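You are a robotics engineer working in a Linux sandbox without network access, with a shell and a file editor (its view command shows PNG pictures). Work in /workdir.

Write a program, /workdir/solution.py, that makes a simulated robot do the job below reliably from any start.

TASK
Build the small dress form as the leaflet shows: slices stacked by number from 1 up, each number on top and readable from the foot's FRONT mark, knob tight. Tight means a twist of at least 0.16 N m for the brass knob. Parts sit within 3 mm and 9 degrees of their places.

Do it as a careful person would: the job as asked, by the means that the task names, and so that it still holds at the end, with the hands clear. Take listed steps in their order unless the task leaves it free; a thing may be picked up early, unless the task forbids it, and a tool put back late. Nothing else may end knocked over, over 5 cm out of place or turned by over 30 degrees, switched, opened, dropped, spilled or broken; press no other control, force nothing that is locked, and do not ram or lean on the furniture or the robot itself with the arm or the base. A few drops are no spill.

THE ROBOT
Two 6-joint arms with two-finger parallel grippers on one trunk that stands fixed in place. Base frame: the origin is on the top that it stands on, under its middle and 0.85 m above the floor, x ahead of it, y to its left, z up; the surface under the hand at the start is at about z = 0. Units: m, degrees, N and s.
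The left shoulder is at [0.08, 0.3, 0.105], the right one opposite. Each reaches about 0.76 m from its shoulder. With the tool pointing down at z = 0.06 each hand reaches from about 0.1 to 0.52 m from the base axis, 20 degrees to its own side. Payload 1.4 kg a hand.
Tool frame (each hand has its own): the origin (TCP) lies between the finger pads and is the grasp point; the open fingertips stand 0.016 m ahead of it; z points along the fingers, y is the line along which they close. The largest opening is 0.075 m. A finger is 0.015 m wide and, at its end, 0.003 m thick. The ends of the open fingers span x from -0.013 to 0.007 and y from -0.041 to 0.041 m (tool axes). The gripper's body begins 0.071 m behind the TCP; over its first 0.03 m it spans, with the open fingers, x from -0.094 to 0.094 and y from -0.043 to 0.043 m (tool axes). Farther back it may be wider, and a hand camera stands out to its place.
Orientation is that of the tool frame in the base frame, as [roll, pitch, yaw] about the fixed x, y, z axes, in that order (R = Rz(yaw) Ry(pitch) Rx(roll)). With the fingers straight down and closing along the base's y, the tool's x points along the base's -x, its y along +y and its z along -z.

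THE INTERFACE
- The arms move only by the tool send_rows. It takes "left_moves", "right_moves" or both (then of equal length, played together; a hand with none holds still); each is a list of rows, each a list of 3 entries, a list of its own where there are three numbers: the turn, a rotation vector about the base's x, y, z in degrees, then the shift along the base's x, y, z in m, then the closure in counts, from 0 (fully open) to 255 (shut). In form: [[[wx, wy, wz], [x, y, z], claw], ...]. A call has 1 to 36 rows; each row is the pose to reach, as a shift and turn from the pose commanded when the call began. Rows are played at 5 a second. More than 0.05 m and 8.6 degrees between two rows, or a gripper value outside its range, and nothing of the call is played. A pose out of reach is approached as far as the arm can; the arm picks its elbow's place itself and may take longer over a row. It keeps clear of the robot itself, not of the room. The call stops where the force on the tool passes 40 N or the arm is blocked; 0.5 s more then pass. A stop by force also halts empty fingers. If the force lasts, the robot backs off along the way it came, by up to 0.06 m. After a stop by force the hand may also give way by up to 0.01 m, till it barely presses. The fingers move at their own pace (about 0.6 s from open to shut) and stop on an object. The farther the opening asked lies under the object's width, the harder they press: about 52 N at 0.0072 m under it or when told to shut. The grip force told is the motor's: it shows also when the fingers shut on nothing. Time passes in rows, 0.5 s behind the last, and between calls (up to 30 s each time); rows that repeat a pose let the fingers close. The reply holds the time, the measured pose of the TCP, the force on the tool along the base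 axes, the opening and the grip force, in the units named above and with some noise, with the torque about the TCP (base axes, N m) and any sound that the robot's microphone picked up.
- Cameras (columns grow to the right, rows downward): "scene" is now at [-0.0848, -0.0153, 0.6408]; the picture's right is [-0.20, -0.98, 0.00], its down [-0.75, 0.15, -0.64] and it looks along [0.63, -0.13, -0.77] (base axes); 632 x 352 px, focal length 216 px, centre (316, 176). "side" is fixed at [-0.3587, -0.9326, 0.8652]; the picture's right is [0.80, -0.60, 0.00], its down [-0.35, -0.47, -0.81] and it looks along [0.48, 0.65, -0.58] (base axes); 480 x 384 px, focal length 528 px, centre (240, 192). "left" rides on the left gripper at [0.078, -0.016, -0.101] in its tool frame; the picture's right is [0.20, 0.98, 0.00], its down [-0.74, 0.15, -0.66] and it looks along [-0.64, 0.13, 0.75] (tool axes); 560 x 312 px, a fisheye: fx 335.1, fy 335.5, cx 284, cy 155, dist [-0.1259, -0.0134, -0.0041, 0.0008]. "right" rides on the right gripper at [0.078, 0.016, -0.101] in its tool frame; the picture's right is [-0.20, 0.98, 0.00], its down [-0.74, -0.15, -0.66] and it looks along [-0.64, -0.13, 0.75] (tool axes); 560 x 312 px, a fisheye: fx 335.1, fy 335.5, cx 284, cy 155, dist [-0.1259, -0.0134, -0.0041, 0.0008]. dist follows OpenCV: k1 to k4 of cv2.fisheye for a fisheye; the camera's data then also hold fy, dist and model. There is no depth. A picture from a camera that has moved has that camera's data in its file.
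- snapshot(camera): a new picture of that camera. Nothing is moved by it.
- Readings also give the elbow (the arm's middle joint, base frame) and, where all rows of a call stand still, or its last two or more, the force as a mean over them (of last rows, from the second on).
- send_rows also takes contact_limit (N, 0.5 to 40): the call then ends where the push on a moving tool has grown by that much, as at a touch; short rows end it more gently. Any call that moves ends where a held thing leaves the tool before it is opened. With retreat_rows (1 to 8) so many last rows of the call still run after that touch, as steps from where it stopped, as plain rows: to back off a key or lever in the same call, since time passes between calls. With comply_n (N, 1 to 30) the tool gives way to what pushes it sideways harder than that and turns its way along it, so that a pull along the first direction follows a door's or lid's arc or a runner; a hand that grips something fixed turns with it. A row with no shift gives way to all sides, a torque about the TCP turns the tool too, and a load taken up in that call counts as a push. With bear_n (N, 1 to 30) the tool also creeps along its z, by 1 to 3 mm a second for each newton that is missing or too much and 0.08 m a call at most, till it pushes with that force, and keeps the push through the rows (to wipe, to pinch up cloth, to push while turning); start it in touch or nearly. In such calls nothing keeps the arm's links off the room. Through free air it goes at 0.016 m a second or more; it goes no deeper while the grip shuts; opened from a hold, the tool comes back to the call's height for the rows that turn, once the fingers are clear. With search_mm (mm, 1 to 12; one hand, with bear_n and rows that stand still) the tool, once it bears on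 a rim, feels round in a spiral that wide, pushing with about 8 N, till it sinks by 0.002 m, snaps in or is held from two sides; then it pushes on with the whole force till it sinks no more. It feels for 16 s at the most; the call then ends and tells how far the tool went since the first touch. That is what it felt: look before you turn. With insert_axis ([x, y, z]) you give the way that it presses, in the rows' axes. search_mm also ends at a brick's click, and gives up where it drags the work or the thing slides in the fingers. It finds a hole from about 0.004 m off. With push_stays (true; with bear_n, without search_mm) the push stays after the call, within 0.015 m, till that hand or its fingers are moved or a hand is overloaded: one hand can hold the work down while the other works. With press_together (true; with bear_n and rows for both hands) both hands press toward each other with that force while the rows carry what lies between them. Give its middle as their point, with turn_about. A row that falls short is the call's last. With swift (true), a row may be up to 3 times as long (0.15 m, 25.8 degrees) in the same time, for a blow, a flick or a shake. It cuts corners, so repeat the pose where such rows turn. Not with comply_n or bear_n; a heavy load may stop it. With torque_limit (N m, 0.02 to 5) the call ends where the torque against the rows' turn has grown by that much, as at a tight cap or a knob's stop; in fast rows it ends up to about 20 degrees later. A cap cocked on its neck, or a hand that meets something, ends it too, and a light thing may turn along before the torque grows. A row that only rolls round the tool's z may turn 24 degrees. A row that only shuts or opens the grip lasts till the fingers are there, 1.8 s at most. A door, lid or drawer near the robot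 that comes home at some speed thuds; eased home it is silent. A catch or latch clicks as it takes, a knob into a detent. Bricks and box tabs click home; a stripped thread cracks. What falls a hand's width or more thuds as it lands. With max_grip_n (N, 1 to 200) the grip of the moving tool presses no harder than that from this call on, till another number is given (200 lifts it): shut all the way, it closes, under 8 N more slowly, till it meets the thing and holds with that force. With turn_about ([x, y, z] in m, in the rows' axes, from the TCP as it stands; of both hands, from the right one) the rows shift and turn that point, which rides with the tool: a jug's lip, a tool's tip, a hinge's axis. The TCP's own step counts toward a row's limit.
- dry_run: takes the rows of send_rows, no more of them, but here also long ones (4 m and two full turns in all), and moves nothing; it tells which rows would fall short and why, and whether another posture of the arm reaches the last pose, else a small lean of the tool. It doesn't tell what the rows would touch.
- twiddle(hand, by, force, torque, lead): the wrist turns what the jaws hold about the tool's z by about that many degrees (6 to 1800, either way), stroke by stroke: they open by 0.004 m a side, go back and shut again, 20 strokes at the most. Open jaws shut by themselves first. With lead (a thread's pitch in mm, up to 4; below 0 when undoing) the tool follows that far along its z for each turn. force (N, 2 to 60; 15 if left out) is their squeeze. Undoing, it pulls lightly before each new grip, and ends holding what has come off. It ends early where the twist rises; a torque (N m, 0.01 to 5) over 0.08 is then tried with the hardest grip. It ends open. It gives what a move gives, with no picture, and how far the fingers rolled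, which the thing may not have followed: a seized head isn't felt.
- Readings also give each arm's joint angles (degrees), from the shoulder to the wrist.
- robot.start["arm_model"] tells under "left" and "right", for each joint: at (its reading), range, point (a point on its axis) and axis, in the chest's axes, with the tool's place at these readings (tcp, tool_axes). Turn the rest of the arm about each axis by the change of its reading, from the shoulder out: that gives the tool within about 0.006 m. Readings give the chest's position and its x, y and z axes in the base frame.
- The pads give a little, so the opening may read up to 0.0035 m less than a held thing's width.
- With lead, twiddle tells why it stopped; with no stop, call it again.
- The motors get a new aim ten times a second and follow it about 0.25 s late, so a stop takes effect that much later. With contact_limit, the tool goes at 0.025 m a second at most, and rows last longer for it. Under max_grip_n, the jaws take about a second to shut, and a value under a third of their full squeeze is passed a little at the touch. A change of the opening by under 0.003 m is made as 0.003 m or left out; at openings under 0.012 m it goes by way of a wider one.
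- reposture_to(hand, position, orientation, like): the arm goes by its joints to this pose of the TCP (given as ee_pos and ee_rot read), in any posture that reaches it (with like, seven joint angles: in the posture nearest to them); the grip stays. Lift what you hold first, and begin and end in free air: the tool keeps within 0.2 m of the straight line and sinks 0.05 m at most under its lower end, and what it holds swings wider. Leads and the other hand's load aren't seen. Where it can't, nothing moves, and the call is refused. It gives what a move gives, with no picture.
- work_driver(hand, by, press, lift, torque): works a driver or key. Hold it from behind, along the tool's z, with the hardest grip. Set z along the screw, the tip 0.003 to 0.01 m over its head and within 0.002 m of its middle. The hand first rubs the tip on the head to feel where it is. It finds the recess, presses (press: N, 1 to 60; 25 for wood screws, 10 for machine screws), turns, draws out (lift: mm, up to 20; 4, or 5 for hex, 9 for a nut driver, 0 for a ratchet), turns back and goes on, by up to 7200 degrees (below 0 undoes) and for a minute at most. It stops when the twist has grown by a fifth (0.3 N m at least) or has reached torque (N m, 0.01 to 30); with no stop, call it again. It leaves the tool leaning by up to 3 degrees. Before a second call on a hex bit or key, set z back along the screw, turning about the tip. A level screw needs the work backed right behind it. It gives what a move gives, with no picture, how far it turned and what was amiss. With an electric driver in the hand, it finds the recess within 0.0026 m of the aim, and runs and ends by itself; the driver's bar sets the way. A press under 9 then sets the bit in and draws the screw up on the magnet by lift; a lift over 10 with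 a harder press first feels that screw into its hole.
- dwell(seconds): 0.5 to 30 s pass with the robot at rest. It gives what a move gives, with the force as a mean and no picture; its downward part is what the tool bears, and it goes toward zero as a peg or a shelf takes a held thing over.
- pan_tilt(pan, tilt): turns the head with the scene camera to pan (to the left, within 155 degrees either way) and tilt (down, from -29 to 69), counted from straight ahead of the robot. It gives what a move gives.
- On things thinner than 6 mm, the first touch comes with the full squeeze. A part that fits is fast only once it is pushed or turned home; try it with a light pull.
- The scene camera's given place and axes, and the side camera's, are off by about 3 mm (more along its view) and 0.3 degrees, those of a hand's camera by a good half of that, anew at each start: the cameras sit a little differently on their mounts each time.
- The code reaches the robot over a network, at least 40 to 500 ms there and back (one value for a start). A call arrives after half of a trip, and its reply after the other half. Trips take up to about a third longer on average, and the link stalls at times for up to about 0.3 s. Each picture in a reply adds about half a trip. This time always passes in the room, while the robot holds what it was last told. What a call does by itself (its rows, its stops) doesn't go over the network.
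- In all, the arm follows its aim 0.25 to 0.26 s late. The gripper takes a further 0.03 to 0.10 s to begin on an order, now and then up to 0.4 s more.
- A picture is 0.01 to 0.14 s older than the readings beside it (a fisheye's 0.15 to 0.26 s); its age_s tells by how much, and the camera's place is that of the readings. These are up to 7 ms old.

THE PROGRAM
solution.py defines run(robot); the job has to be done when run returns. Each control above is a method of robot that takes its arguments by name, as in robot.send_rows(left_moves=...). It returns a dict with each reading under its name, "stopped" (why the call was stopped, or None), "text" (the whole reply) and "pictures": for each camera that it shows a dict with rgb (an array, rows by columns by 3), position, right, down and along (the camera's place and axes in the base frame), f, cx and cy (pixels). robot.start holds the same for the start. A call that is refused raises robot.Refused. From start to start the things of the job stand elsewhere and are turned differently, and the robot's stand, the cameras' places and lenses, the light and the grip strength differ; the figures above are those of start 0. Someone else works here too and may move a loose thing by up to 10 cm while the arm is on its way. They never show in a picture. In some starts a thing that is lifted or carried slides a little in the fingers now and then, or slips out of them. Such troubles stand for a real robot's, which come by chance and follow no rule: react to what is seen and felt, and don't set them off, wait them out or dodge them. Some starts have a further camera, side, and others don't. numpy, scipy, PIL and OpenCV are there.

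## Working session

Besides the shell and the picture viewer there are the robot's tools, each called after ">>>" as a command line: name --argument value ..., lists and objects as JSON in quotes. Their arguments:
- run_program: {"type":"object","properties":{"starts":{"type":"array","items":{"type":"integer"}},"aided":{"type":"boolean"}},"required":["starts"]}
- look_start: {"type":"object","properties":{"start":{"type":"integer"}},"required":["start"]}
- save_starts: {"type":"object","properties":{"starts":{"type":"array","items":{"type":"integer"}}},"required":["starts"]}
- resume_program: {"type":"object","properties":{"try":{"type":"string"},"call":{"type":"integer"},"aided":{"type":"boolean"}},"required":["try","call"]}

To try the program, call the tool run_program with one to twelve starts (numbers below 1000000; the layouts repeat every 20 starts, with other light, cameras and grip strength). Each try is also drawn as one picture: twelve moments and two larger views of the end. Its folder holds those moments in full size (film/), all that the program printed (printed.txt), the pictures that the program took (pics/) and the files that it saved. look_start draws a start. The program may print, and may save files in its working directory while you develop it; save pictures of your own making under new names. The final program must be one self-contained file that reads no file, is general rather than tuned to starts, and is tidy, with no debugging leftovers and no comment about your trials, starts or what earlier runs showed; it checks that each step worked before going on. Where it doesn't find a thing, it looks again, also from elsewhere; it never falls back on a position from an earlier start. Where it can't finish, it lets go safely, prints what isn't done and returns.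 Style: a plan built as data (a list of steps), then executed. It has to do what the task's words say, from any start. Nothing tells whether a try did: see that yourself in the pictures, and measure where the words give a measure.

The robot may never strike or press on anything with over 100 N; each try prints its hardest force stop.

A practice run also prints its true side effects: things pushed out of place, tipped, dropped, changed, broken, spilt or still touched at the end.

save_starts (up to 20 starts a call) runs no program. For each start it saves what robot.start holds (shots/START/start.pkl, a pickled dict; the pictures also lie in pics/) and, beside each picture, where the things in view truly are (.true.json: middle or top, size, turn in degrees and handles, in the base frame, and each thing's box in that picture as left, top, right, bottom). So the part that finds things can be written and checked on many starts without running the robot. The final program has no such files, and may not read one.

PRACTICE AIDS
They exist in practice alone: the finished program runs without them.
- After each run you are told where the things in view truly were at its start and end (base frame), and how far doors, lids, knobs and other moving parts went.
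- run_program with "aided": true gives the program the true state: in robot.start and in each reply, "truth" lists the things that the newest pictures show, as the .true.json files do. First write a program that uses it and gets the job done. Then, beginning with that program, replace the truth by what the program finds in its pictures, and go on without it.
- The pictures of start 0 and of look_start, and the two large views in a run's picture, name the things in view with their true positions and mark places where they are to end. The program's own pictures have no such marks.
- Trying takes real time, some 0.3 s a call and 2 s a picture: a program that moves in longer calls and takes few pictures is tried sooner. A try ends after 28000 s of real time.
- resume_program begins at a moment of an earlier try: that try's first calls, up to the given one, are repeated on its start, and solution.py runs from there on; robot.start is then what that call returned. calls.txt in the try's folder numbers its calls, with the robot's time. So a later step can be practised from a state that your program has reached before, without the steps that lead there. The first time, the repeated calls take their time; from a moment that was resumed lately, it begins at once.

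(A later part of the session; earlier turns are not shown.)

View /workdir/runs/029_start203/film/11_2380s.png

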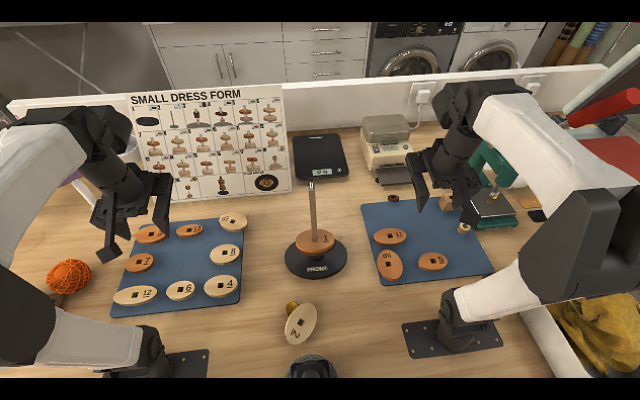

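```bash
cd /workdir && wc -l src/*.py && cat src/10_geometry.py src/20_arm.py
```

```text
  124 src/10_geometry.py
  316 src/20_arm.py
  107 src/30_calibration.py
  254 src/40_fitting.py
  147 src/45_finding.py
  147 src/50_planning.py
  270 src/60_handling.py
  394 src/70_building.py
   37 src/80_plan.py
 1796 total
import copy

import cv2
import numpy as np
from scipy import sparse
from scipy.sparse.csgraph import connected_components
from scipy.spatial.transform import Rotation

UP = np.array([0.0, 0.0, 1.0])


# ---------------------------------------------------------------- geometry

def skew(v):
    """Cross-product matrices of one or many vectors."""
    k = np.zeros(np.shape(v)[:-1] + (3, 3))
    k[..., 0, 1], k[..., 0, 2], k[..., 1, 2] = -v[..., 2], v[..., 1], -v[..., 0]
    return k - np.swapaxes(k, -1, -2)


def turn(vector):
    """Rotation matrices of one or many rotation vectors in radians."""
    return Rotation.from_rotvec(vector).as_matrix()


def rotvec(matrix):
    return Rotation.from_matrix(matrix).as_rotvec()


def yawed(degrees):
    return turn(np.radians(degrees)[..., None] * UP)


def yaw_of(matrix):
    return np.degrees(np.arctan2(matrix[..., 1, 0], matrix[..., 0, 0]))


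def wrap(degrees, period=360.0):
    return (degrees + period / 2) % period - period / 2


def tool(heading, lean):
    """Tool axes for fingers that lean from straight down toward a heading and close level."""
    return yawed(heading) @ turn(np.radians(lean)[..., None] * [0, -1, 0]) @ np.diag([-1.0, 1.0, -1.0])


def heading_of(R):
    """The heading of tool axes."""
    return yaw_of(R) + 180


def lean_of(up):
    """The lean at which a direction, given in tool axes, points up."""
    return np.degrees(np.arctan2(-up[0], -up[2]))


def ahead(heading):
    return yawed(heading)[..., 0]


def combinations(*values):
    """One flat array for each list of values, together running through all their combinations."""
    return [a.ravel().astype(float) for a in np.meshgrid(*values, indexing="ij")]


def unit(v):
    return v / np.linalg.norm(v, axis=-1, keepdims=True)


class View:
    """A picture with its lens and the camera's place (p) and axes (columns of R)."""

    def __init__(self, picture):
        self.rgb = picture["rgb"]
        self.p = np.array(picture["position"], float)
        axes = np.array([picture["right"], picture["down"], picture["along"]]).T
        self.R = Rotation.from_matrix(axes).as_matrix()
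        self.f = np.array([picture["f"], picture.get("fy", picture["f"])])
        self.centre = np.array([picture["cx"], picture["cy"]])
        self.dist = np.array(picture["dist"]) if picture.get("model") == "fisheye" else None
        self.free = np.ones(self.rgb.shape[:2], np.uint8)

    def sample(self, pixels):
        """Colours at a two-dimensional array of pixel places."""
        return cv2.remap(self.rgb, pixels.astype(np.float32), None, cv2.INTER_LINEAR).astype(np.float32)

    def hide(self, corners):
        """Mask what lies behind a convex body."""
        outline = cv2.convexHull(self.project(np.linspace(corners[:, None], corners[None], 5).reshape(-1, 3)).astype(np.int32))
        cv2.fillConvexPoly(self.free, outline, 0)
        cv2.polylines(self.free, [outline], True, 0, 9)

    def sees(self, points):
        """Which points lie in the picture and are not masked."""
        column, row = np.moveaxis(np.round(self.project(points)).astype(int), -1, 0)
        height, width = self.free.shape
        inside = (column > 3) & (column < width - 4) & (row > 3) & (row < height - 4)
        return inside & (self.free[row * inside, column * inside] > 0)

    def quality(self, points):
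        """From 0 to 1, how steeply and closely points are seen."""
        way = self.p - points
        return self.sees(points) * unit(way)[..., 2] ** 3 * np.minimum(1, 0.2 / np.linalg.norm(way, axis=-1))

    def bend(self, angle):
        if self.dist is None:
            return np.tan(np.minimum(angle, 1.5))
        return angle * np.polyval(np.r_[self.dist[::-1], 1.0], angle * angle)

    def project(self, points):
        local = (points - self.p) @ self.R
        side = np.maximum(np.hypot(local[..., 0], local[..., 1]), 1e-12)
        angle = np.minimum(np.arctan2(side, local[..., 2]), 1.35)
        return local[..., :2] * (self.bend(angle) / side)[..., None] * self.f + self.centre

    def rays(self, pixels):
        """Unit rays through pixels, in the camera's own axes."""
        flat = (pixels - self.centre) / self.f
        radius = np.maximum(np.hypot(flat[..., 0], flat[..., 1]), 1e-12)
        angles = np.linspace(0, 1.35, 2000)
        angle = np.interp(radius, self.bend(angles), angles)
        return np.concatenate([flat * (np.sin(angle) / radius)[..., None], np.cos(angle)[..., None]], -1)


# ---------------------------------------------------------------- the arms

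JOINTS = [0, 1, 3, 4, 5, 6]
FRICTION = np.array([0.48, 1.05, 1.05, 1.15, 1.0, 0.85])      # degrees that a joint trails its aim
PLAY = np.array([0.17, 0.057, 0.017, 0.02, 0.11, 0.074])      # degrees that a link trails its motor
SAG = np.array([0.0, 0.05, 0.08, 0.15, 0.45, 0.0])            # degrees per N m of weight
DROOP = np.array([0.0, 0.16, 0.27, 0.0, 0.0, 0.0])            # degrees that a motor rests off its aim
STIFFNESS = np.radians([80.0, 80.0, 80.0, 10.0, 10.0, 10.0])  # N m per degree
ROCKING = np.array([1, -1, 1, -1, 1, 1]) * FRICTION
OPEN = 0.075
LINK = 0.048

# What calibration finds: joint offsets (degrees), the camera's shift (mm) and turn (degrees) on its
# mount, and the arm's shift (mm) and tilt (degrees) on the trunk; usual values and their spread.
ERROR_MEAN = np.r_[np.zeros(15), 0.1, -1.1]
ERROR_SPREAD = np.array([0.4] + [2.0] * 5 + [1.5] * 3 + [0.2] * 3 + [20.0] * 3 + [0.2] * 2)

# Balls (x, y, z, radius) that cover the hand, in tool axes; a finger's y counts from its pad.
FINGER = np.array([[1, 2, 10, 6], [-5, 2, 9, 6], [-1, 4, -3, 8], [-14, 4, -3, 8], [-4, 7, -19, 11], [-25, 7, -20, 11],
                   [-7, 11, -38, 14], [-38, 10, -40, 14], [-10, 14, -58, 17], [-42, 14, -58, 17], [-75, 14, -60, 16]]) * 1e-3
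PALM = np.array([[-15, -22, -82, 23], [-15, 22, -82, 23], [-72, -22, -84, 23], [-72, 22, -84, 23],
                 [-82, -31, -83, 13], [-82, 31, -83, 13],
                 [-44, 0, -110, 34], [-44, 0, -145, 34], [-44, 0, -180, 34],
                 [15, 8, -120, 14], [50, 13, -117, 14], [88, 18, -112, 18]]) * 1e-3

# Corners of what the hand hides from its own camera.
FINGER_HULL = np.array([[6, 0, 16], [6, 3, 16], [-7, 0, 16], [-7, 3, 16], [7, 0, -60], [7, 29, -52], [7, 29, -62],
                        [-55, 0, -43], [-60, 24, -48], [-80, 0, -60], [-90, 24, -60]]) * 1e-3
PALM_HULL = np.array([[x, y, z] for x in (8, -90) for y in (-50, 50) for z in (-66, -95)]) * 1e-3


class Trouble(Exception):
    """A step did not work."""


class Chain:
    """Kinematics of six joints, given by their axes at the angles zero."""

    def __init__(self, zero, points, axes, tcp, tool_axes):
        self.zero, self.points, self.axes, self.tcp, self.tool_axes = zero, points, axes, tcp, tool_axes

    def corrected(self, errors):
        tilt = turn(np.radians([errors[15], errors[16], 0]))
        shift = self.points[0] - tilt @ self.points[0] + errors[12:15] * 1e-3
        return Chain(self.zero - errors[:6], self.points @ tilt.T + shift, self.axes @ tilt.T,
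                     tilt @ self.tcp + shift, tilt @ self.tool_axes)

    def frames(self, q):
        """Tool pose, joint axes and points on them, for one set of joint angles or many."""
        angles, k = np.radians(q - self.zero)[..., None, None], skew(self.axes)
        steps = np.eye(3) + np.sin(angles) * k + (1 - np.cos(angles)) * (k @ k)
        R, t, axes, points = np.eye(3), np.zeros(np.shape(q)[:-1] + (3,)), [], []
        for i, (axis, point) in enumerate(zip(self.axes, self.points)):
            points.append(R @ point + t)
            R = R @ steps[..., i, :, :]
            axes.append(R @ axis)
            t = points[-1] - R @ point
        return R @ self.tcp + t, R @ self.tool_axes, np.stack(axes, -2), np.stack(points, -2)

    def forward(self, q):
        return self.frames(q)[:2]

    def azimuth(self, p):
        return np.degrees(np.arctan2(p[..., 1] - self.points[0, 1], p[..., 0] - self.points[0, 0]))

    def solve(self, p, R, q=None):
        """Joint angles of one or many tool poses; not a number where there are none."""
        if q is None:
            q = np.zeros(p.shape[:-1] + (6,)) + [0, 5, 90, 55, 90, 0]
            q[..., 0] = self.azimuth(p - 0.17 * R[..., 2]) * np.sign(self.axes[0, 2])
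            q[..., 5] = yaw_of(R @ self.forward(q)[1].swapaxes(-1, -2)) * np.sign(self.axes[5, 2])
        for _ in range(16):
            at, turned, axes, points = self.frames(q)
            error = np.concatenate([p - at, 0.2 * rotvec(R @ turned.swapaxes(-1, -2))], -1)
            solved = np.abs(error).max(-1, keepdims=True) < 2e-6
            if solved.all():
                break
            rates = np.concatenate([np.cross(axes, at[..., None, :] - points), 0.2 * axes], -1)
            step = np.linalg.solve(rates @ rates.swapaxes(-1, -2) + 1e-6 * np.eye(6), rates @ error[..., None])[..., 0]
            q = q + np.degrees(step / np.maximum(1, np.abs(step).max(-1, keepdims=True) / 0.45))
        return np.where(solved, q, np.nan)


class Arm:
    """One arm: its calibration, and moves given as true poses of the tool."""

    trim = np.zeros(6)      # degrees added to the joints' aims, by which they fell short nearby

    def __init__(self, bot, name):
        self.bot, self.name = bot, name
        model, chest = bot.reading["arm_model"][name], np.array(bot.reading["chest position"])
        self.model = Chain(np.array(model["at"])[JOINTS], np.array(model["point"])[JOINTS] + chest,
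                           unit(np.array(model["axis"])[JOINTS]), np.array(model["tcp"]) + chest,
                           Rotation.from_matrix(np.array(model["tool_axes"]).T).as_matrix())
        self.limits = np.array(model["range"])[JOINTS]
        self.range = self.limits[:, 0] + [5, 5, 5, 5, 25, 5], self.limits[:, 1] - [5, 5, 5, 5, 25, 5]
        self.side = np.sign(self.model.points[0, 1])
        p, R = self.read_pose()
        camera = View(bot.reading["pictures"][name])
        self.mount = R.T @ (camera.p - p), R.T @ camera.R
        self.claw, self.load = 0, 0.0
        self.held = self.origin = self.way_out = None
        self.rest()
        self.anchor = self.aim, p
        self.correct(ERROR_MEAN)
        self.eye = self.placed(camera, self.aim, OPEN)

    def rest(self):
        """Take the place where the arm stands as the one commanded."""
        self.command = self.motors()
        self.aim = self.joints()

    def correct(self, errors):
        self.errors, self.true = errors, self.model.corrected(errors)

    def room(self, q):
        """Degrees left to the nearest joint limit, or until the hand folds onto the arm's base."""
        unfolded = np.maximum(195 - q[..., 2] - q[..., 3], 137 - q[..., 4])
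        return np.nan_to_num(np.minimum(np.minimum(q - self.limits[:, 0], self.limits[:, 1] - q).min(-1), unfolded), nan=-90)

    def hand_balls(self, width):
        """Balls that cover the hand and what it holds, in tool axes."""
        finger = FINGER + [0, width / 2, 0, 0]
        hand = np.vstack([finger, finger * [1, -1, 1, 1], PALM * [1, -self.side, 1, 1]])
        return hand if self.held is None else np.vstack([hand, self.held.balls()])

    def balls(self, qs, width):
        """Middles and radii of balls that cover the hand, what it holds and the arm, at many joint angles."""
        (p, R, axes, points), hand = self.true.frames(qs), self.hand_balls(width)
        links = np.concatenate([[points[:, 4] + 0.025 * self.side * axes[:, 4]], np.linspace(points[:, 2], points[:, 3], 6),
                                [0.8 * points[:, 2] + 0.2 * points[:, 1]]]).swapaxes(0, 1)
        return (np.concatenate([p[:, None] + hand[:, :3] @ R.swapaxes(1, 2), links], 1),
                np.r_[hand[:, 3], np.full(links.shape[1], LINK)])

    def weight(self, q):
        """Torque of the arm's own weight about each joint."""
        p, R, axes, points = self.model.frames(q)
        masses = [(1, 1.3, (points[1] + points[2]) / 2), (2, 0.9, (points[2] + points[3]) / 2),
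                  (3, 0.45, points[4]), (5, 0.9, p - R @ [0.044, 0, 0.1])]
        return sum((np.arange(6) <= joint) * (axes * np.cross(centre - points, -9.81 * mass * UP)).sum(1)
                   for joint, mass, centre in masses)

    def effort(self, q, force, at=(0, 0, 0)):
        """Degrees to add to the joints' aims so that a point of the tool exerts a force."""
        p, R, axes, points = self.true.frames(q)
        return np.cross(axes, p + R @ at - points) @ force / STIFFNESS

    def read_pose(self):
        reading = self.bot.reading
        return (np.array(reading[self.name + "_ee_pos"]),
                Rotation.from_euler("xyz", reading[self.name + "_ee_rot"], degrees=True).as_matrix())

    def motors(self):
        rough = np.array(self.bot.reading[self.name + "_joint angles"])[JOINTS]
        fine = self.model.solve(*self.read_pose(), rough)
        return fine if np.abs(fine - rough).max() < 0.6 else rough

    def joints(self):
        """Joint angles behind the gears."""
        q = self.motors()
        return q + SAG * self.weight(q) - PLAY * np.clip((self.command - q) / FRICTION, -1, 1)

    def pose(self):
        return self.true.forward(self.joints())

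    def hold(self, thing):
        """Take a thing, placed in the base frame, as riding with the tool from now on."""
        p, R = self.pose()
        self.held = thing.moved(-R.T @ p, R.T)
        return self.held

    def holding(self, p, R):
        """The tool's pose that gives the held thing a pose."""
        axes = R @ self.held.R.T
        return p - axes @ self.held.p, axes

    def carried(self):
        """The held thing, placed in the base frame."""
        return self.held.moved(*self.pose())

    def width(self):
        return self.bot.reading[self.name + "_gripper_width"]

    def camera(self, q, errors):
        p, R = self.model.corrected(errors).forward(q)
        return p + R @ (self.mount[0] + errors[6:9] * 1e-3), R @ turn(np.radians(errors[9:12])) @ self.mount[1]

    def rows(self, a, b):
        """Motor angles from a to b in steps that one row can make."""
        (p0, R0), (p1, R1) = self.model.forward(a), self.model.forward(b)
        if np.linalg.norm(p1 - p0) < 0.048 and np.degrees(np.linalg.norm(rotvec(R1 @ R0.T))) < 8.4:
            return [b]
        return self.rows(a, (a + b) / 2) + self.rows((a + b) / 2, b)

    def send(self, commands, **options):
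        """Play motor angles as rows; False if the robot stopped short."""
        commands = np.clip(commands, self.limits[:, 0] + 0.3, self.limits[:, 1] - 0.3)
        rows = [q for a, b in zip([self.command, *commands], commands) for q in self.rows(a, b)]
        for batch in np.array_split(rows, (len(rows) + 35) // 36):
            p0, R0 = self.model.forward(self.command)
            moves = [[np.degrees(rotvec(R @ R0.T)).tolist(), (p - p0).tolist(), self.claw]
                     for p, R in map(self.model.forward, batch)]
            reply = self.bot.call("send_rows", **{self.name + "_moves": moves}, **options)
            self.command = batch[-1]
            if reply["stopped"] or any("out of reach" in key for key in reply):
                for arm in self.bot.arms:
                    arm.rest()
                return False
        return True

    def play(self, aims, extras, **options):
        """Run through joint aims, each with an extra in degrees, bearing the load in the hand."""
        commands = [q - DROOP - SAG * self.weight(q) + self.effort(q, self.load * UP) + self.trim + extra
                    for q, extra in zip(aims, extras)]
        if not self.send(commands, **options):
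            raise Trouble("the %s arm was stopped" % self.name)
        self.aim = aims[-1]

    def line(self, p, R, step, start=None):
        """Joint aims along a straight line of the tool, step metres a row."""
        q = self.aim if start is None else start
        p0, R0 = self.true.forward(q)
        spin = rotvec(R @ R0.T)
        count = int(max(np.linalg.norm(p - p0) / step, np.linalg.norm(spin) * 0.22 / step)) + 1
        aims = []
        for share in np.arange(1, count + 1) / count:
            q = self.true.solve(p0 + (p - p0) * share, turn(spin * share) @ R0, q)
            if self.room(q) < 0:
                raise Trouble("the %s hand cannot reach" % self.name)
            aims.append(q)
        return aims

    def follow(self, aims, settle=False, **options):
        """Run through aims, leading each joint by its friction; settle rocks the friction out at the end."""
        lead, extras, last = np.zeros(6), [], self.aim
        for q in aims:
            lead = np.clip(lead + (q - last) * 6, -FRICTION, FRICTION)
            extras.append(lead)
            last = q
        settling = rocking([*np.linspace(1.3, 0.55, 18), 0]) if settle else []
        extras += [0.85 * lead, 0.7 * lead] + settling
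        self.play(list(aims) + [last] * (len(extras) - len(aims)), extras, **options)
        for _ in range(2):
            if settle and 0.0014 < self.gap() < 0.008:
                note("   trim", (self.pose()[0] - self.true.forward(last)[0]) * 1e3)
                self.trim = self.trim + 0.8 * (last - self.joints())
                self.play([last] * len(settling), settling)

    def gap(self):
        """How far the tool is from where it should be."""
        return np.linalg.norm(self.pose()[0] - self.true.forward(self.aim)[0])

    def move(self, p, R, step=0.03, settle=False):
        self.follow(self.line(p, R, step), settle)

    def bear(self, aims, force=(0, 0, 0), at=(0, 0, 0), linger=3):
        """Run through aims, rocking the joints, while a point of the tool exerts a force."""
        aims = list(aims) + [aims[-1]] * (linger + 1)
        extras = rocking([1.0] * (len(aims) - 1) + [0])
        self.play(aims, [self.effort(q, force, at) + extra for q, extra in zip(aims, extras)])

    def lower(self, pose, levels, lag):
        """Lower the hand through levels until it lags so far behind; gives the level that it got to."""
        for level in levels:
            p, R = pose(level)
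            self.bear(self.line(p, R, max(np.linalg.norm(p - self.pose()[0]) / 8, 0.001)))
            behind = (self.pose()[0] - p)[2]
            note("   lower %.1f behind %.1f" % (level * 1e3, behind * 1e3), (self.pose()[0] - p)[:2] * 1e3)
            if behind > lag:
                break
        return level + behind

    def grip(self, width, rows=3, **options):
        """Open or shut the fingers where the hand is."""
        self.claw = int(round(255 * (1 - min(width, OPEN) / OPEN)))
        self.send([self.command] * rows, **options)
        return self.width()

    def look(self):
        view = View(self.bot.call("snapshot", camera=self.name)["pictures"][self.name])
        return self.placed(view, self.joints(), self.width())

    def placed(self, view, q, width):
        """A view of this hand's camera with its calibrated place and the fingers masked."""
        view.joints, (view.p, view.R) = q, self.camera(q, self.errors)
        p, R = self.true.forward(q)
        finger = FINGER_HULL + [0, width / 2, 0]
        for corners in (finger, finger * [1, -1, 1], PALM_HULL):
            view.hide(p + corners @ R.T)
        return view

    def mask(self, view):
        """Mask the nearer finger in a view of another camera."""
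        p, R = self.pose()
        view.hide(p + (FINGER_HULL + [0, self.width() / 2, 0]) * [1, np.sign((view.p - p) @ R[:, 1]), 1] @ R.T)


def rocking(sizes):
    """Extras that rock every joint to and fro by so many times its friction."""
    return [(-1) ** (i // 2) * size * ROCKING for i, size in enumerate(sizes)]


class Bot:
    """The robot with its latest readings."""

    def __init__(self, robot):
        self.robot, self.reading = robot, robot.start
        self.arms = self.left, self.right = Arm(self, "left"), Arm(self, "right")

    def call(self, control, **arguments):
        reply = getattr(self.robot, control)(**arguments)
        if "left_ee_pos" in reply:
            self.reading = reply
        return reply
```

```bash
cd /workdir && cat src/30_calibration.py src/40_fitting.py
```

```text
# ---------------------------------------------------------------- calibration

POSE_SPREAD = np.r_[[0.0004] * 3, np.radians([0.08] * 3)]     # how well a camera follows the kinematics
ANCHOR_SPREAD = 0.0007                                        # how well the first reading tells the tool's place


def feature_tracks(views):
    """Features seen in three or more views, as arrays of view number, track number and ray."""
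    sift, rays, marks = cv2.SIFT_create(1000, contrastThreshold=0.012), [], []
    for view in views:
        free = cv2.erode(view.free * (cv2.blur(view.rgb.max(2), (15, 15)) > 12), np.ones((5, 5)))
        keys, described = sift.detectAndCompute(cv2.cvtColor(view.rgb, cv2.COLOR_RGB2GRAY), free)
        rays.append(view.rays(np.array([key.pt for key in keys]) - 0.25))
        marks.append(np.sqrt(described / described.sum(1, keepdims=True)))
    first = np.cumsum([0] + [len(r) for r in rays])
    links = []
    for i, j in zip(*np.triu_indices(len(views), 1)):
        alike = marks[i] @ marks[j].T
        best = alike.argmax(1)
        gaps = np.sqrt(np.maximum(1 - np.partition(alike, -2, axis=1)[:, -2:], 0))
        a = np.flatnonzero((gaps[:, 1] < 0.75 * gaps[:, 0]) & (alike.argmax(0)[best] == np.arange(len(best))))
        across = unit(np.cross(views[j].p - views[i].p, rays[i][a] @ views[i].R.T))
        a = a[np.abs((across * (rays[j][best[a]] @ views[j].R.T)).sum(1)) < 0.15]
        if len(a) < 15:
            continue
        flat = [ray[:, :2] / ray[:, 2:] for ray in (rays[i][a], rays[j][best[a]])]
        agree = cv2.findEssentialMat(*flat, np.eye(3), cv2.USAC_ACCURATE, 0.999, 0.003)[1]
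        if agree is not None and agree.sum() >= max(14, 0.4 * len(a)):
            links.append(np.c_[first[i] + a, first[j] + best[a]][agree[:, 0] > 0])
    links = np.vstack(links)
    graph = sparse.coo_matrix((np.ones(len(links)), links.T), shape=(first[-1], first[-1]))
    track = connected_components(graph, directed=False)[1]
    seen_in = np.repeat(np.arange(len(views)), np.diff(first))
    size = np.bincount(track)
    distinct = np.bincount(np.unique(np.c_[track, seen_in], axis=0)[:, 0])
    keep = ((size >= 3) & (size == distinct))[track]
    return seen_in[keep], np.unique(track[keep], return_inverse=True)[1], np.vstack(rays)[keep]


def summed(index, values):
    total = np.zeros((index.max() + 1,) + values.shape[1:])
    np.add.at(total, index, values)
    return total


def kinematic_terms(arm, views, errors):
    """How far views, first reading and errors are from what is expected, in spreads, view by view."""
    gaps = []
    for view in views:
        p, R = arm.camera(view.joints, errors)
        gaps.append(np.r_[view.p - p, rotvec(view.R @ R.T)] / POSE_SPREAD)
    anchor = arm.model.corrected(errors).forward(arm.anchor[0])[0] - arm.anchor[1] + [0.0005, 0, 0.0005]
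    return np.r_[np.ravel(gaps), anchor / ANCHOR_SPREAD, (errors - ERROR_MEAN) / ERROR_SPREAD]


def calibrate(arm, views):
    """Fit the arm's errors and the views' poses to the features in them, by bundle adjustment."""
    seen, track, ray = feature_tracks(views)
    n, errors = len(views), arm.errors
    p, R = np.array([view.p for view in views]), np.array([view.R for view in views])
    way = np.einsum("nij,nj->ni", R[seen], ray)
    off_ray = 1.001 * np.eye(3) - way[:, :, None] * way[:, None, :]
    points = np.linalg.solve(summed(track, off_ray), summed(track, off_ray @ (p[seen] + 0.6 * way)[..., None]))[..., 0]
    first = unit(np.cross(ray, [0, 1.0, 0]))
    across = np.stack([first, np.cross(ray, first)], 1) * views[0].f[0]
    for step in range(32):
        distance = np.linalg.norm(points[track] - p[seen], axis=1)
        way = (points[track] - p[seen]) / distance[:, None]
        basis = across @ R[seen].transpose(0, 2, 1)
        miss = np.einsum("nij,nj->ni", basis, way)
        ahead = np.einsum("nij,nj,ni->n", R[seen], ray, way) > 0
        blur = max(0.5, 20 * 0.8 ** step)
        weight = ahead / (0.64 * (blur ** 2 + (miss ** 2).sum(1)))
        by_point = basis @ (np.eye(3) - way[:, :, None] * way[:, None, :]) / distance[:, None, None]
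        by_camera = np.concatenate([-by_point, basis @ skew(way)], 2)
        point_t, camera_t = (d.transpose(0, 2, 1) * weight[:, None, None] for d in (by_point, by_camera))
        point_h, point_g = summed(track, point_t @ by_point), summed(track, point_t @ miss[..., None])
        point_h += np.eye(3) * (3 / ((points - p.mean(0)) ** 2).sum(1))[:, None, None]
        inverse = np.linalg.inv(point_h)
        mixed = np.zeros((len(points), n, 6, 3))
        mixed[track, seen] = camera_t @ by_point
        mixed = mixed.reshape(len(points), 6 * n, 3)
        reduced = mixed @ inverse

        gaps = kinematic_terms(arm, views, errors)
        if step % 8 == 0:
            by_error = [kinematic_terms(arm, views, errors + 0.01 * e) - gaps for e in np.eye(len(errors))]
            slope = np.c_[np.eye(len(gaps), 6 * n) / np.tile(POSE_SPREAD, n), 100 * np.transpose(by_error)]
        trust = np.ones(len(gaps))
        trust[:6 * n] = np.repeat(1 / np.sqrt(1 + (gaps[:6 * n].reshape(n, 6) ** 2).mean(1) / 2), 6)
        h, g = slope.T @ (trust[:, None] * slope), slope.T @ (trust * gaps)
        h[:6 * n, :6 * n] -= np.tensordot(reduced, mixed, ([0, 2], [0, 2]))
        g[:6 * n] -= (reduced @ point_g).sum(0)[:, 0]
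        for i in range(n):
            own, mine = slice(6 * i, 6 * i + 6), seen == i
            h[own, own] += (camera_t[mine] @ by_camera[mine]).sum(0)
            g[own] += (camera_t[mine] @ miss[mine, :, None]).sum(0)[:, 0]
        change = -np.linalg.solve(h, g)
        points = points - (inverse @ (point_g + (change[:6 * n] @ mixed)[..., None]))[..., 0]
        errors, change = errors + change[6 * n:], change[:6 * n].reshape(n, 6)
        p, R = p + change[:, :3], Rotation.from_rotvec(change[:, 3:]).as_matrix() @ R
        for view, place, axes in zip(views, p, R):
            view.p, view.R = place, axes
    arm.correct(errors)
    return np.linalg.inv(h)[6 * n:, 6 * n:], np.sum(np.linalg.norm(miss, axis=1) < 1)




# ---------------------------------------------------------------- shapes, and fitting them to edges

HOLE = 0.0125
STUD = 0.0145
QUARTERS = yawed(np.arange(4) * 90.0)

# How far a fit may shift (m) and turn (radians) a thing about the base's axes.
UPRIGHT = [0.01, 0.01, 0.004, 0, 0, 0.2]
ANY_WAY = [0.01, 0.01, 0.01, 0.15, 0.15, 0.2]


def rim(length, width, centre, eye):
    """Points on a level ellipse, its directions there, and how far the wall under them faces the eye."""
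    angle = np.linspace(0, 2 * np.pi, 40, endpoint=False)
    points = np.c_[length * np.cos(angle), width * np.sin(angle), 0 * angle] / 2 + centre
    along = unit(np.c_[-length * np.sin(angle), width * np.cos(angle), 0 * angle])
    return points, along, (np.cross(along, UP) * unit(eye - points)).sum(1)


def flanks(points, facing, depths):
    """The two upright edges under a rim at which its wall turns away from the eye."""
    turning = np.flatnonzero((facing > 0) != np.roll(facing > 0, 1))
    turning -= np.abs(facing[turning - 1]) < np.abs(facing[turning])
    lines = (points[turning, None] - np.array(depths)[:, None] * UP).reshape(-1, 3)
    return lines, np.tile(UP, (len(lines), 1)), np.full(len(lines), facing.max() > 0.5)


class Thing:
    """An oval or round disc with a square hole. p is the middle of the hole's top, x the long axis.

    The disc's own middle lies bulge along y from the hole and its top boss under the hole's; mark is
    where its lettering is.
    """

    face_down = False

    def __init__(self, name, size, bulge=0.0, boss=0.0, mark=None, weight=0.2):
        self.name, self.size, self.bulge, self.boss, self.mark = name, np.array(size), bulge, boss, mark
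        self.weight = weight
        self.p, self.R = np.zeros(3), np.eye(3)

    def at(self, p, R):
        other = copy.copy(self)
        other.p, other.R = p, R
        return other

    def moved(self, p, R):
        """A copy turned by R and then shifted by p."""
        return self.at(p + R @ self.p, R @ self.R)

    def changed(self, step):
        return self.at(self.p + step[:3], turn(step[3:]) @ self.R)

    def middle(self):
        return self.p + self.R @ [0, self.bulge, -self.boss - self.size[2] / 2]

    def bottom(self):
        return self.p - self.R[:, 2] * (self.boss + self.size[2])

    def round(self):
        return self.size[0] == self.size[1]

    def period(self):
        """The least turn about its axis after which the thing is the same again."""
        return 90.0 if self.round() else 360.0 if self.mark else 180.0

    def tilt(self):
        return np.degrees(np.arccos(min(self.R[2, 2], 1)))

    def tall(self):
        return self.size[2] > 0.015

    def fallen(self):
        return self.tilt() > 50

    def gape(self):
        """How wide the fingers open around the thing."""
        return min(self.size[1] + 0.018 + self.size[2] * np.sin(np.radians(self.tilt())) / 2, OPEN)

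    def ways_to_grasp(self):
        """The headings, leans and depths, in its own axes, at which the fingers may take the thing."""
        return (np.arange(0, 360, 10 if self.round() else 180),
                [58, 72, 88, -72, -88] if self.fallen() else [0, 15, 25, 33, 42, -15, -28],
                [0.016, 0.011, 0.007] if self.tall() else [self.size[2] - 0.002])

    def walls(self):
        """The four walls around the hole, if the thing is a ring."""
        wall = Wall(self.name, [HOLE, (self.size[1] - HOLE) / 2, self.size[2]])
        return [wall.at(self.p + R[:, 1] * (HOLE + wall.size[1]) / 2, R) for R in self.R @ QUARTERS if self.round()]

    def balls(self):
        """Balls (x, y, z, radius) in a row that cover the thing."""
        length, width, height = self.size
        row = np.linspace(-1, 1, 3)[:, None] * self.R[:, 0] * (length - width) / 2
        return np.c_[self.middle() + row, np.full(3, width / 2)]

    def posts(self):
        """Upright cylinders (x, y, radius, top) that cover the thing."""
        balls, tilt = self.balls(), np.radians(self.tilt())
        return np.c_[balls[:, [0, 1, 3]], balls[:, 2] + balls[:, 3] * np.sin(tilt) + self.size[2] / 2 * np.cos(tilt)]

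    def edges(self, eye):
        """Groups of points on edges, the edges' directions and which of them show, in the thing's axes."""
        points, along, facing = rim(*self.size[:2], [0, self.bulge, -self.boss], eye)
        return Hole.edges(self, eye) + [(points, along, (facing > 0.15) | (unit(eye)[2] > 0.06)),
                                        (points - self.size[2] * UP, along, facing > 0.15),
                                        flanks(points, facing, np.arange(0.002, self.size[2] - 0.001, 0.001))]

    def outline(self, eye):
        points, ways, shown = map(np.concatenate, zip(*self.edges((eye - self.p) @ self.R)))
        return self.p + points @ self.R.T, ways @ self.R.T, shown


class Hole(Thing):
    """The mouth of a square hole alone."""

    def edges(self, eye):
        side = np.c_[np.full(4, 0.5), np.linspace(-0.3, 0.3, 4), np.zeros(4)] * HOLE
        return [(side @ quarter.T, np.tile(quarter[:, 1], (4, 1)), np.full(4, unit(eye)[2] > 0.2 and not self.fallen()))
                for quarter in QUARTERS]


class Wall(Thing):
    """One side of a ring, for a pinch with the corner of one fingertip in the hole."""

    def gape(self):
        return self.size[1] + 0.009

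    def ways_to_grasp(self):
        return [0, 180], [42, 47], [0.0055]


class Block(Thing):
    """A square block."""

    def balls(self):
        corners = self.middle() + QUARTERS @ (self.size * [1, 1, 0] / 3) @ self.R.T
        return np.c_[np.vstack([self.middle(), corners]), self.size[0] * np.array([0.5, 0.2, 0.2, 0.2, 0.2])]


class Knob(Thing):
    """A fluted drum with a narrower flat top, on a narrower hub."""

    def period(self):
        return 1.0

    def walls(self):
        return []

    def edges(self, eye):
        top, along, _ = rim(0.024, 0.024, 0, eye)
        drum, _, facing = rim(0.029, 0.029, 0, eye)
        hub, _, hub_facing = rim(0.0195, 0.0195, -0.0235 * UP, eye)
        edges = [(top, along, np.full(len(top), eye[2] > 0)), (drum - 0.003 * UP, along, np.abs(facing + 0.05) < 0.2),
                 (drum - 0.016 * UP, along, facing > 0.15), flanks(drum, facing, np.arange(0.005, 0.016, 0.001))]
        if unit(eye)[2] < 0.4:
            edges += [(hub, along, hub_facing > 0.15), flanks(hub, hub_facing, np.arange(-0.005, 0, 0.0005))]
        return edges


class Spine(Thing):
    """The square rod. p is the middle of its shoulder, on which the stud stands; bare is how much of it
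    shows, and parts are what it carries, placed in its own axes."""

    bare, parts = 0.2, ()

    def topmost(self):
        """A copy of which little more than the stud shows."""
        top = self.at(self.p, self.R)
        top.bare = 0.03
        return top

    def balls(self):
        return np.c_[self.p + np.linspace(STUD, -self.size[2], 14)[:, None] * self.R[:, 2], np.full(14, 0.012)]

    def posts(self):
        return np.array([[self.p[0], self.p[1], 0.01, self.p[2] + STUD]])

    def edges(self, eye):
        down = np.arange(0.004, self.bare, 0.004)[:, None] * -UP
        rod = [(corner + down, np.tile(UP, (len(down), 1)), np.full(len(down), (corner * (eye - corner) > 0).sum() == 1))
               for corner in QUARTERS @ (self.size * [0.5, 0.5, 0])]
        tip, along, facing = rim(0.0055, 0.0055, STUD * UP, eye)
        stud = [flanks(tip, facing, np.arange(0.001, 0.013, 0.001)), (tip, along, facing < -0.93)]
        side = np.c_[np.full(6, 0.5), np.linspace(-0.35, 0.35, 6), np.full(6, -1.0)] * self.size
        end = [(side @ quarter.T, np.tile(quarter[:, 1], (6, 1)), np.full(6, self.bare > 0.25 and unit(eye) @ quarter[:, 0] > 0.2))
               for quarter in QUARTERS]
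        return rod + stud + end + [part.outline(eye) for part in self.parts[-2:]]


def edge_near(view, pixels, normals, reach):
    """Offset along each normal of the clearest edge within reach pixels, and its contrast."""
    offsets = np.arange(-reach - 1.5, reach + 1.6, 0.5)
    lines = pixels[:, None] + offsets[:, None] * normals[:, None]
    aside = normals[:, None, ::-1] * [1, -1]
    profile = sum(view.sample(lines + shift * aside) for shift in (-1, 0, 1)) / 3
    contrast = np.linalg.norm(profile[:, 4:] - profile[:, :-4], axis=2)
    offsets = offsets[2:-2]
    peak = (contrast[:, 1:-1] >= contrast[:, :-2]) & (contrast[:, 1:-1] >= contrast[:, 2:])
    best = (peak * np.sqrt(contrast[:, 1:-1]) * np.exp(-0.5 * (offsets[1:-1] / reach) ** 2)).argmax(1) + 1
    before, at, after = (contrast[np.arange(len(best)), best + i] for i in (-1, 0, 1))
    fine = 0.25 * (after - before) / np.maximum(2 * at - before - after, 1e-6)
    return offsets[best] + np.clip(fine, -0.25, 0.25), at * peak.any(1)


def compare(thing, views, reach):
    """For each point of a thing's outline in the views: the pixels to the nearest edge, that edge's
    contrast, and by how many pixels the point follows each shift and turn of the thing."""
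    rows = [np.zeros((0, 8))]
    for view in views:
        points, ways, shown = thing.outline(view.p)
        shown &= view.sees(points)
        if shown.sum() >= 8:
            points, ways = points[shown], ways[shown]
            pixels = view.project(points)
            rates = (view.project(points[:, None] + 1e-5 * np.eye(3)) - pixels[:, None]) / 1e-5
            normals = unit(np.einsum("ni,nij->nj", ways, rates))[:, ::-1] * [1, -1]
            by_shift = np.einsum("nij,nj->ni", rates, normals)
            rows.append(np.c_[(*edge_near(view, pixels, normals, reach), by_shift, np.cross(points - thing.p, by_shift))])
    rows = np.vstack(rows)
    return rows[:, 0], rows[:, 1], rows[:, 2:]


def fit(thing, views, spread, reaches=(6, 4, 3, 2, 2)):
    """A copy of a thing moved onto its edges in the views, with the share of its outline that they support."""
    spread, total = np.maximum(spread, 1e-7), np.zeros(6)
    for reach in reaches:
        miss, contrast, slope = compare(thing.changed(total), views, reach)
        step = np.zeros(6)
        for scale in reach * np.array([1, 0.5, 0.3, 0.2]):
            weight = np.minimum(contrast / 25, 1) / (1 + ((miss - slope @ step) / scale) ** 2) / 0.5 ** 2
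            step = np.linalg.solve(slope.T @ (weight[:, None] * slope) + np.diag(spread ** -2),
                                   slope.T @ (weight * miss) - total / spread ** 2)
        total += step
    fitted = thing.changed(total)
    fitted.support = np.sum((np.abs(miss - slope @ step) < 0.9) & (contrast > 8)) / max(len(miss), 14)
    return fitted


def locate(thing, view, spread, asides=range(-8, 9, 2), ups=(-3, 0, 3)):
    """The best fit in one view of a thing that may be so many millimetres to the side or higher."""
    across = unit(np.cross(thing.p - view.p, UP))
    starts = [thing.changed(np.r_[aside * across + up * UP, 0, 0, 0] / 1e3) for aside, up in zip(*combinations(asides, ups))]
    scale = (np.abs(asides).max() * np.array([1, 1, 0]) + np.abs(ups).max() * UP + 2) / 1e3
    return max((fit(start, [view], spread, (4, 3, 2, 2)) for start in starts),
               key=lambda guess: guess.support - 0.1 * np.sum(((guess.p - thing.p) / scale) ** 2))


def triangulated(views, point, offsets):
    """An offset near a point, from what each view tells of it across its line of sight."""
    across = np.array([np.eye(3) - np.outer(ray, ray) for ray in unit(point - np.array([view.p for view in views]))])
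    return np.linalg.solve(across.sum(0) + 1e-3 * np.eye(3), np.einsum("nij,nj->i", across, offsets))
```

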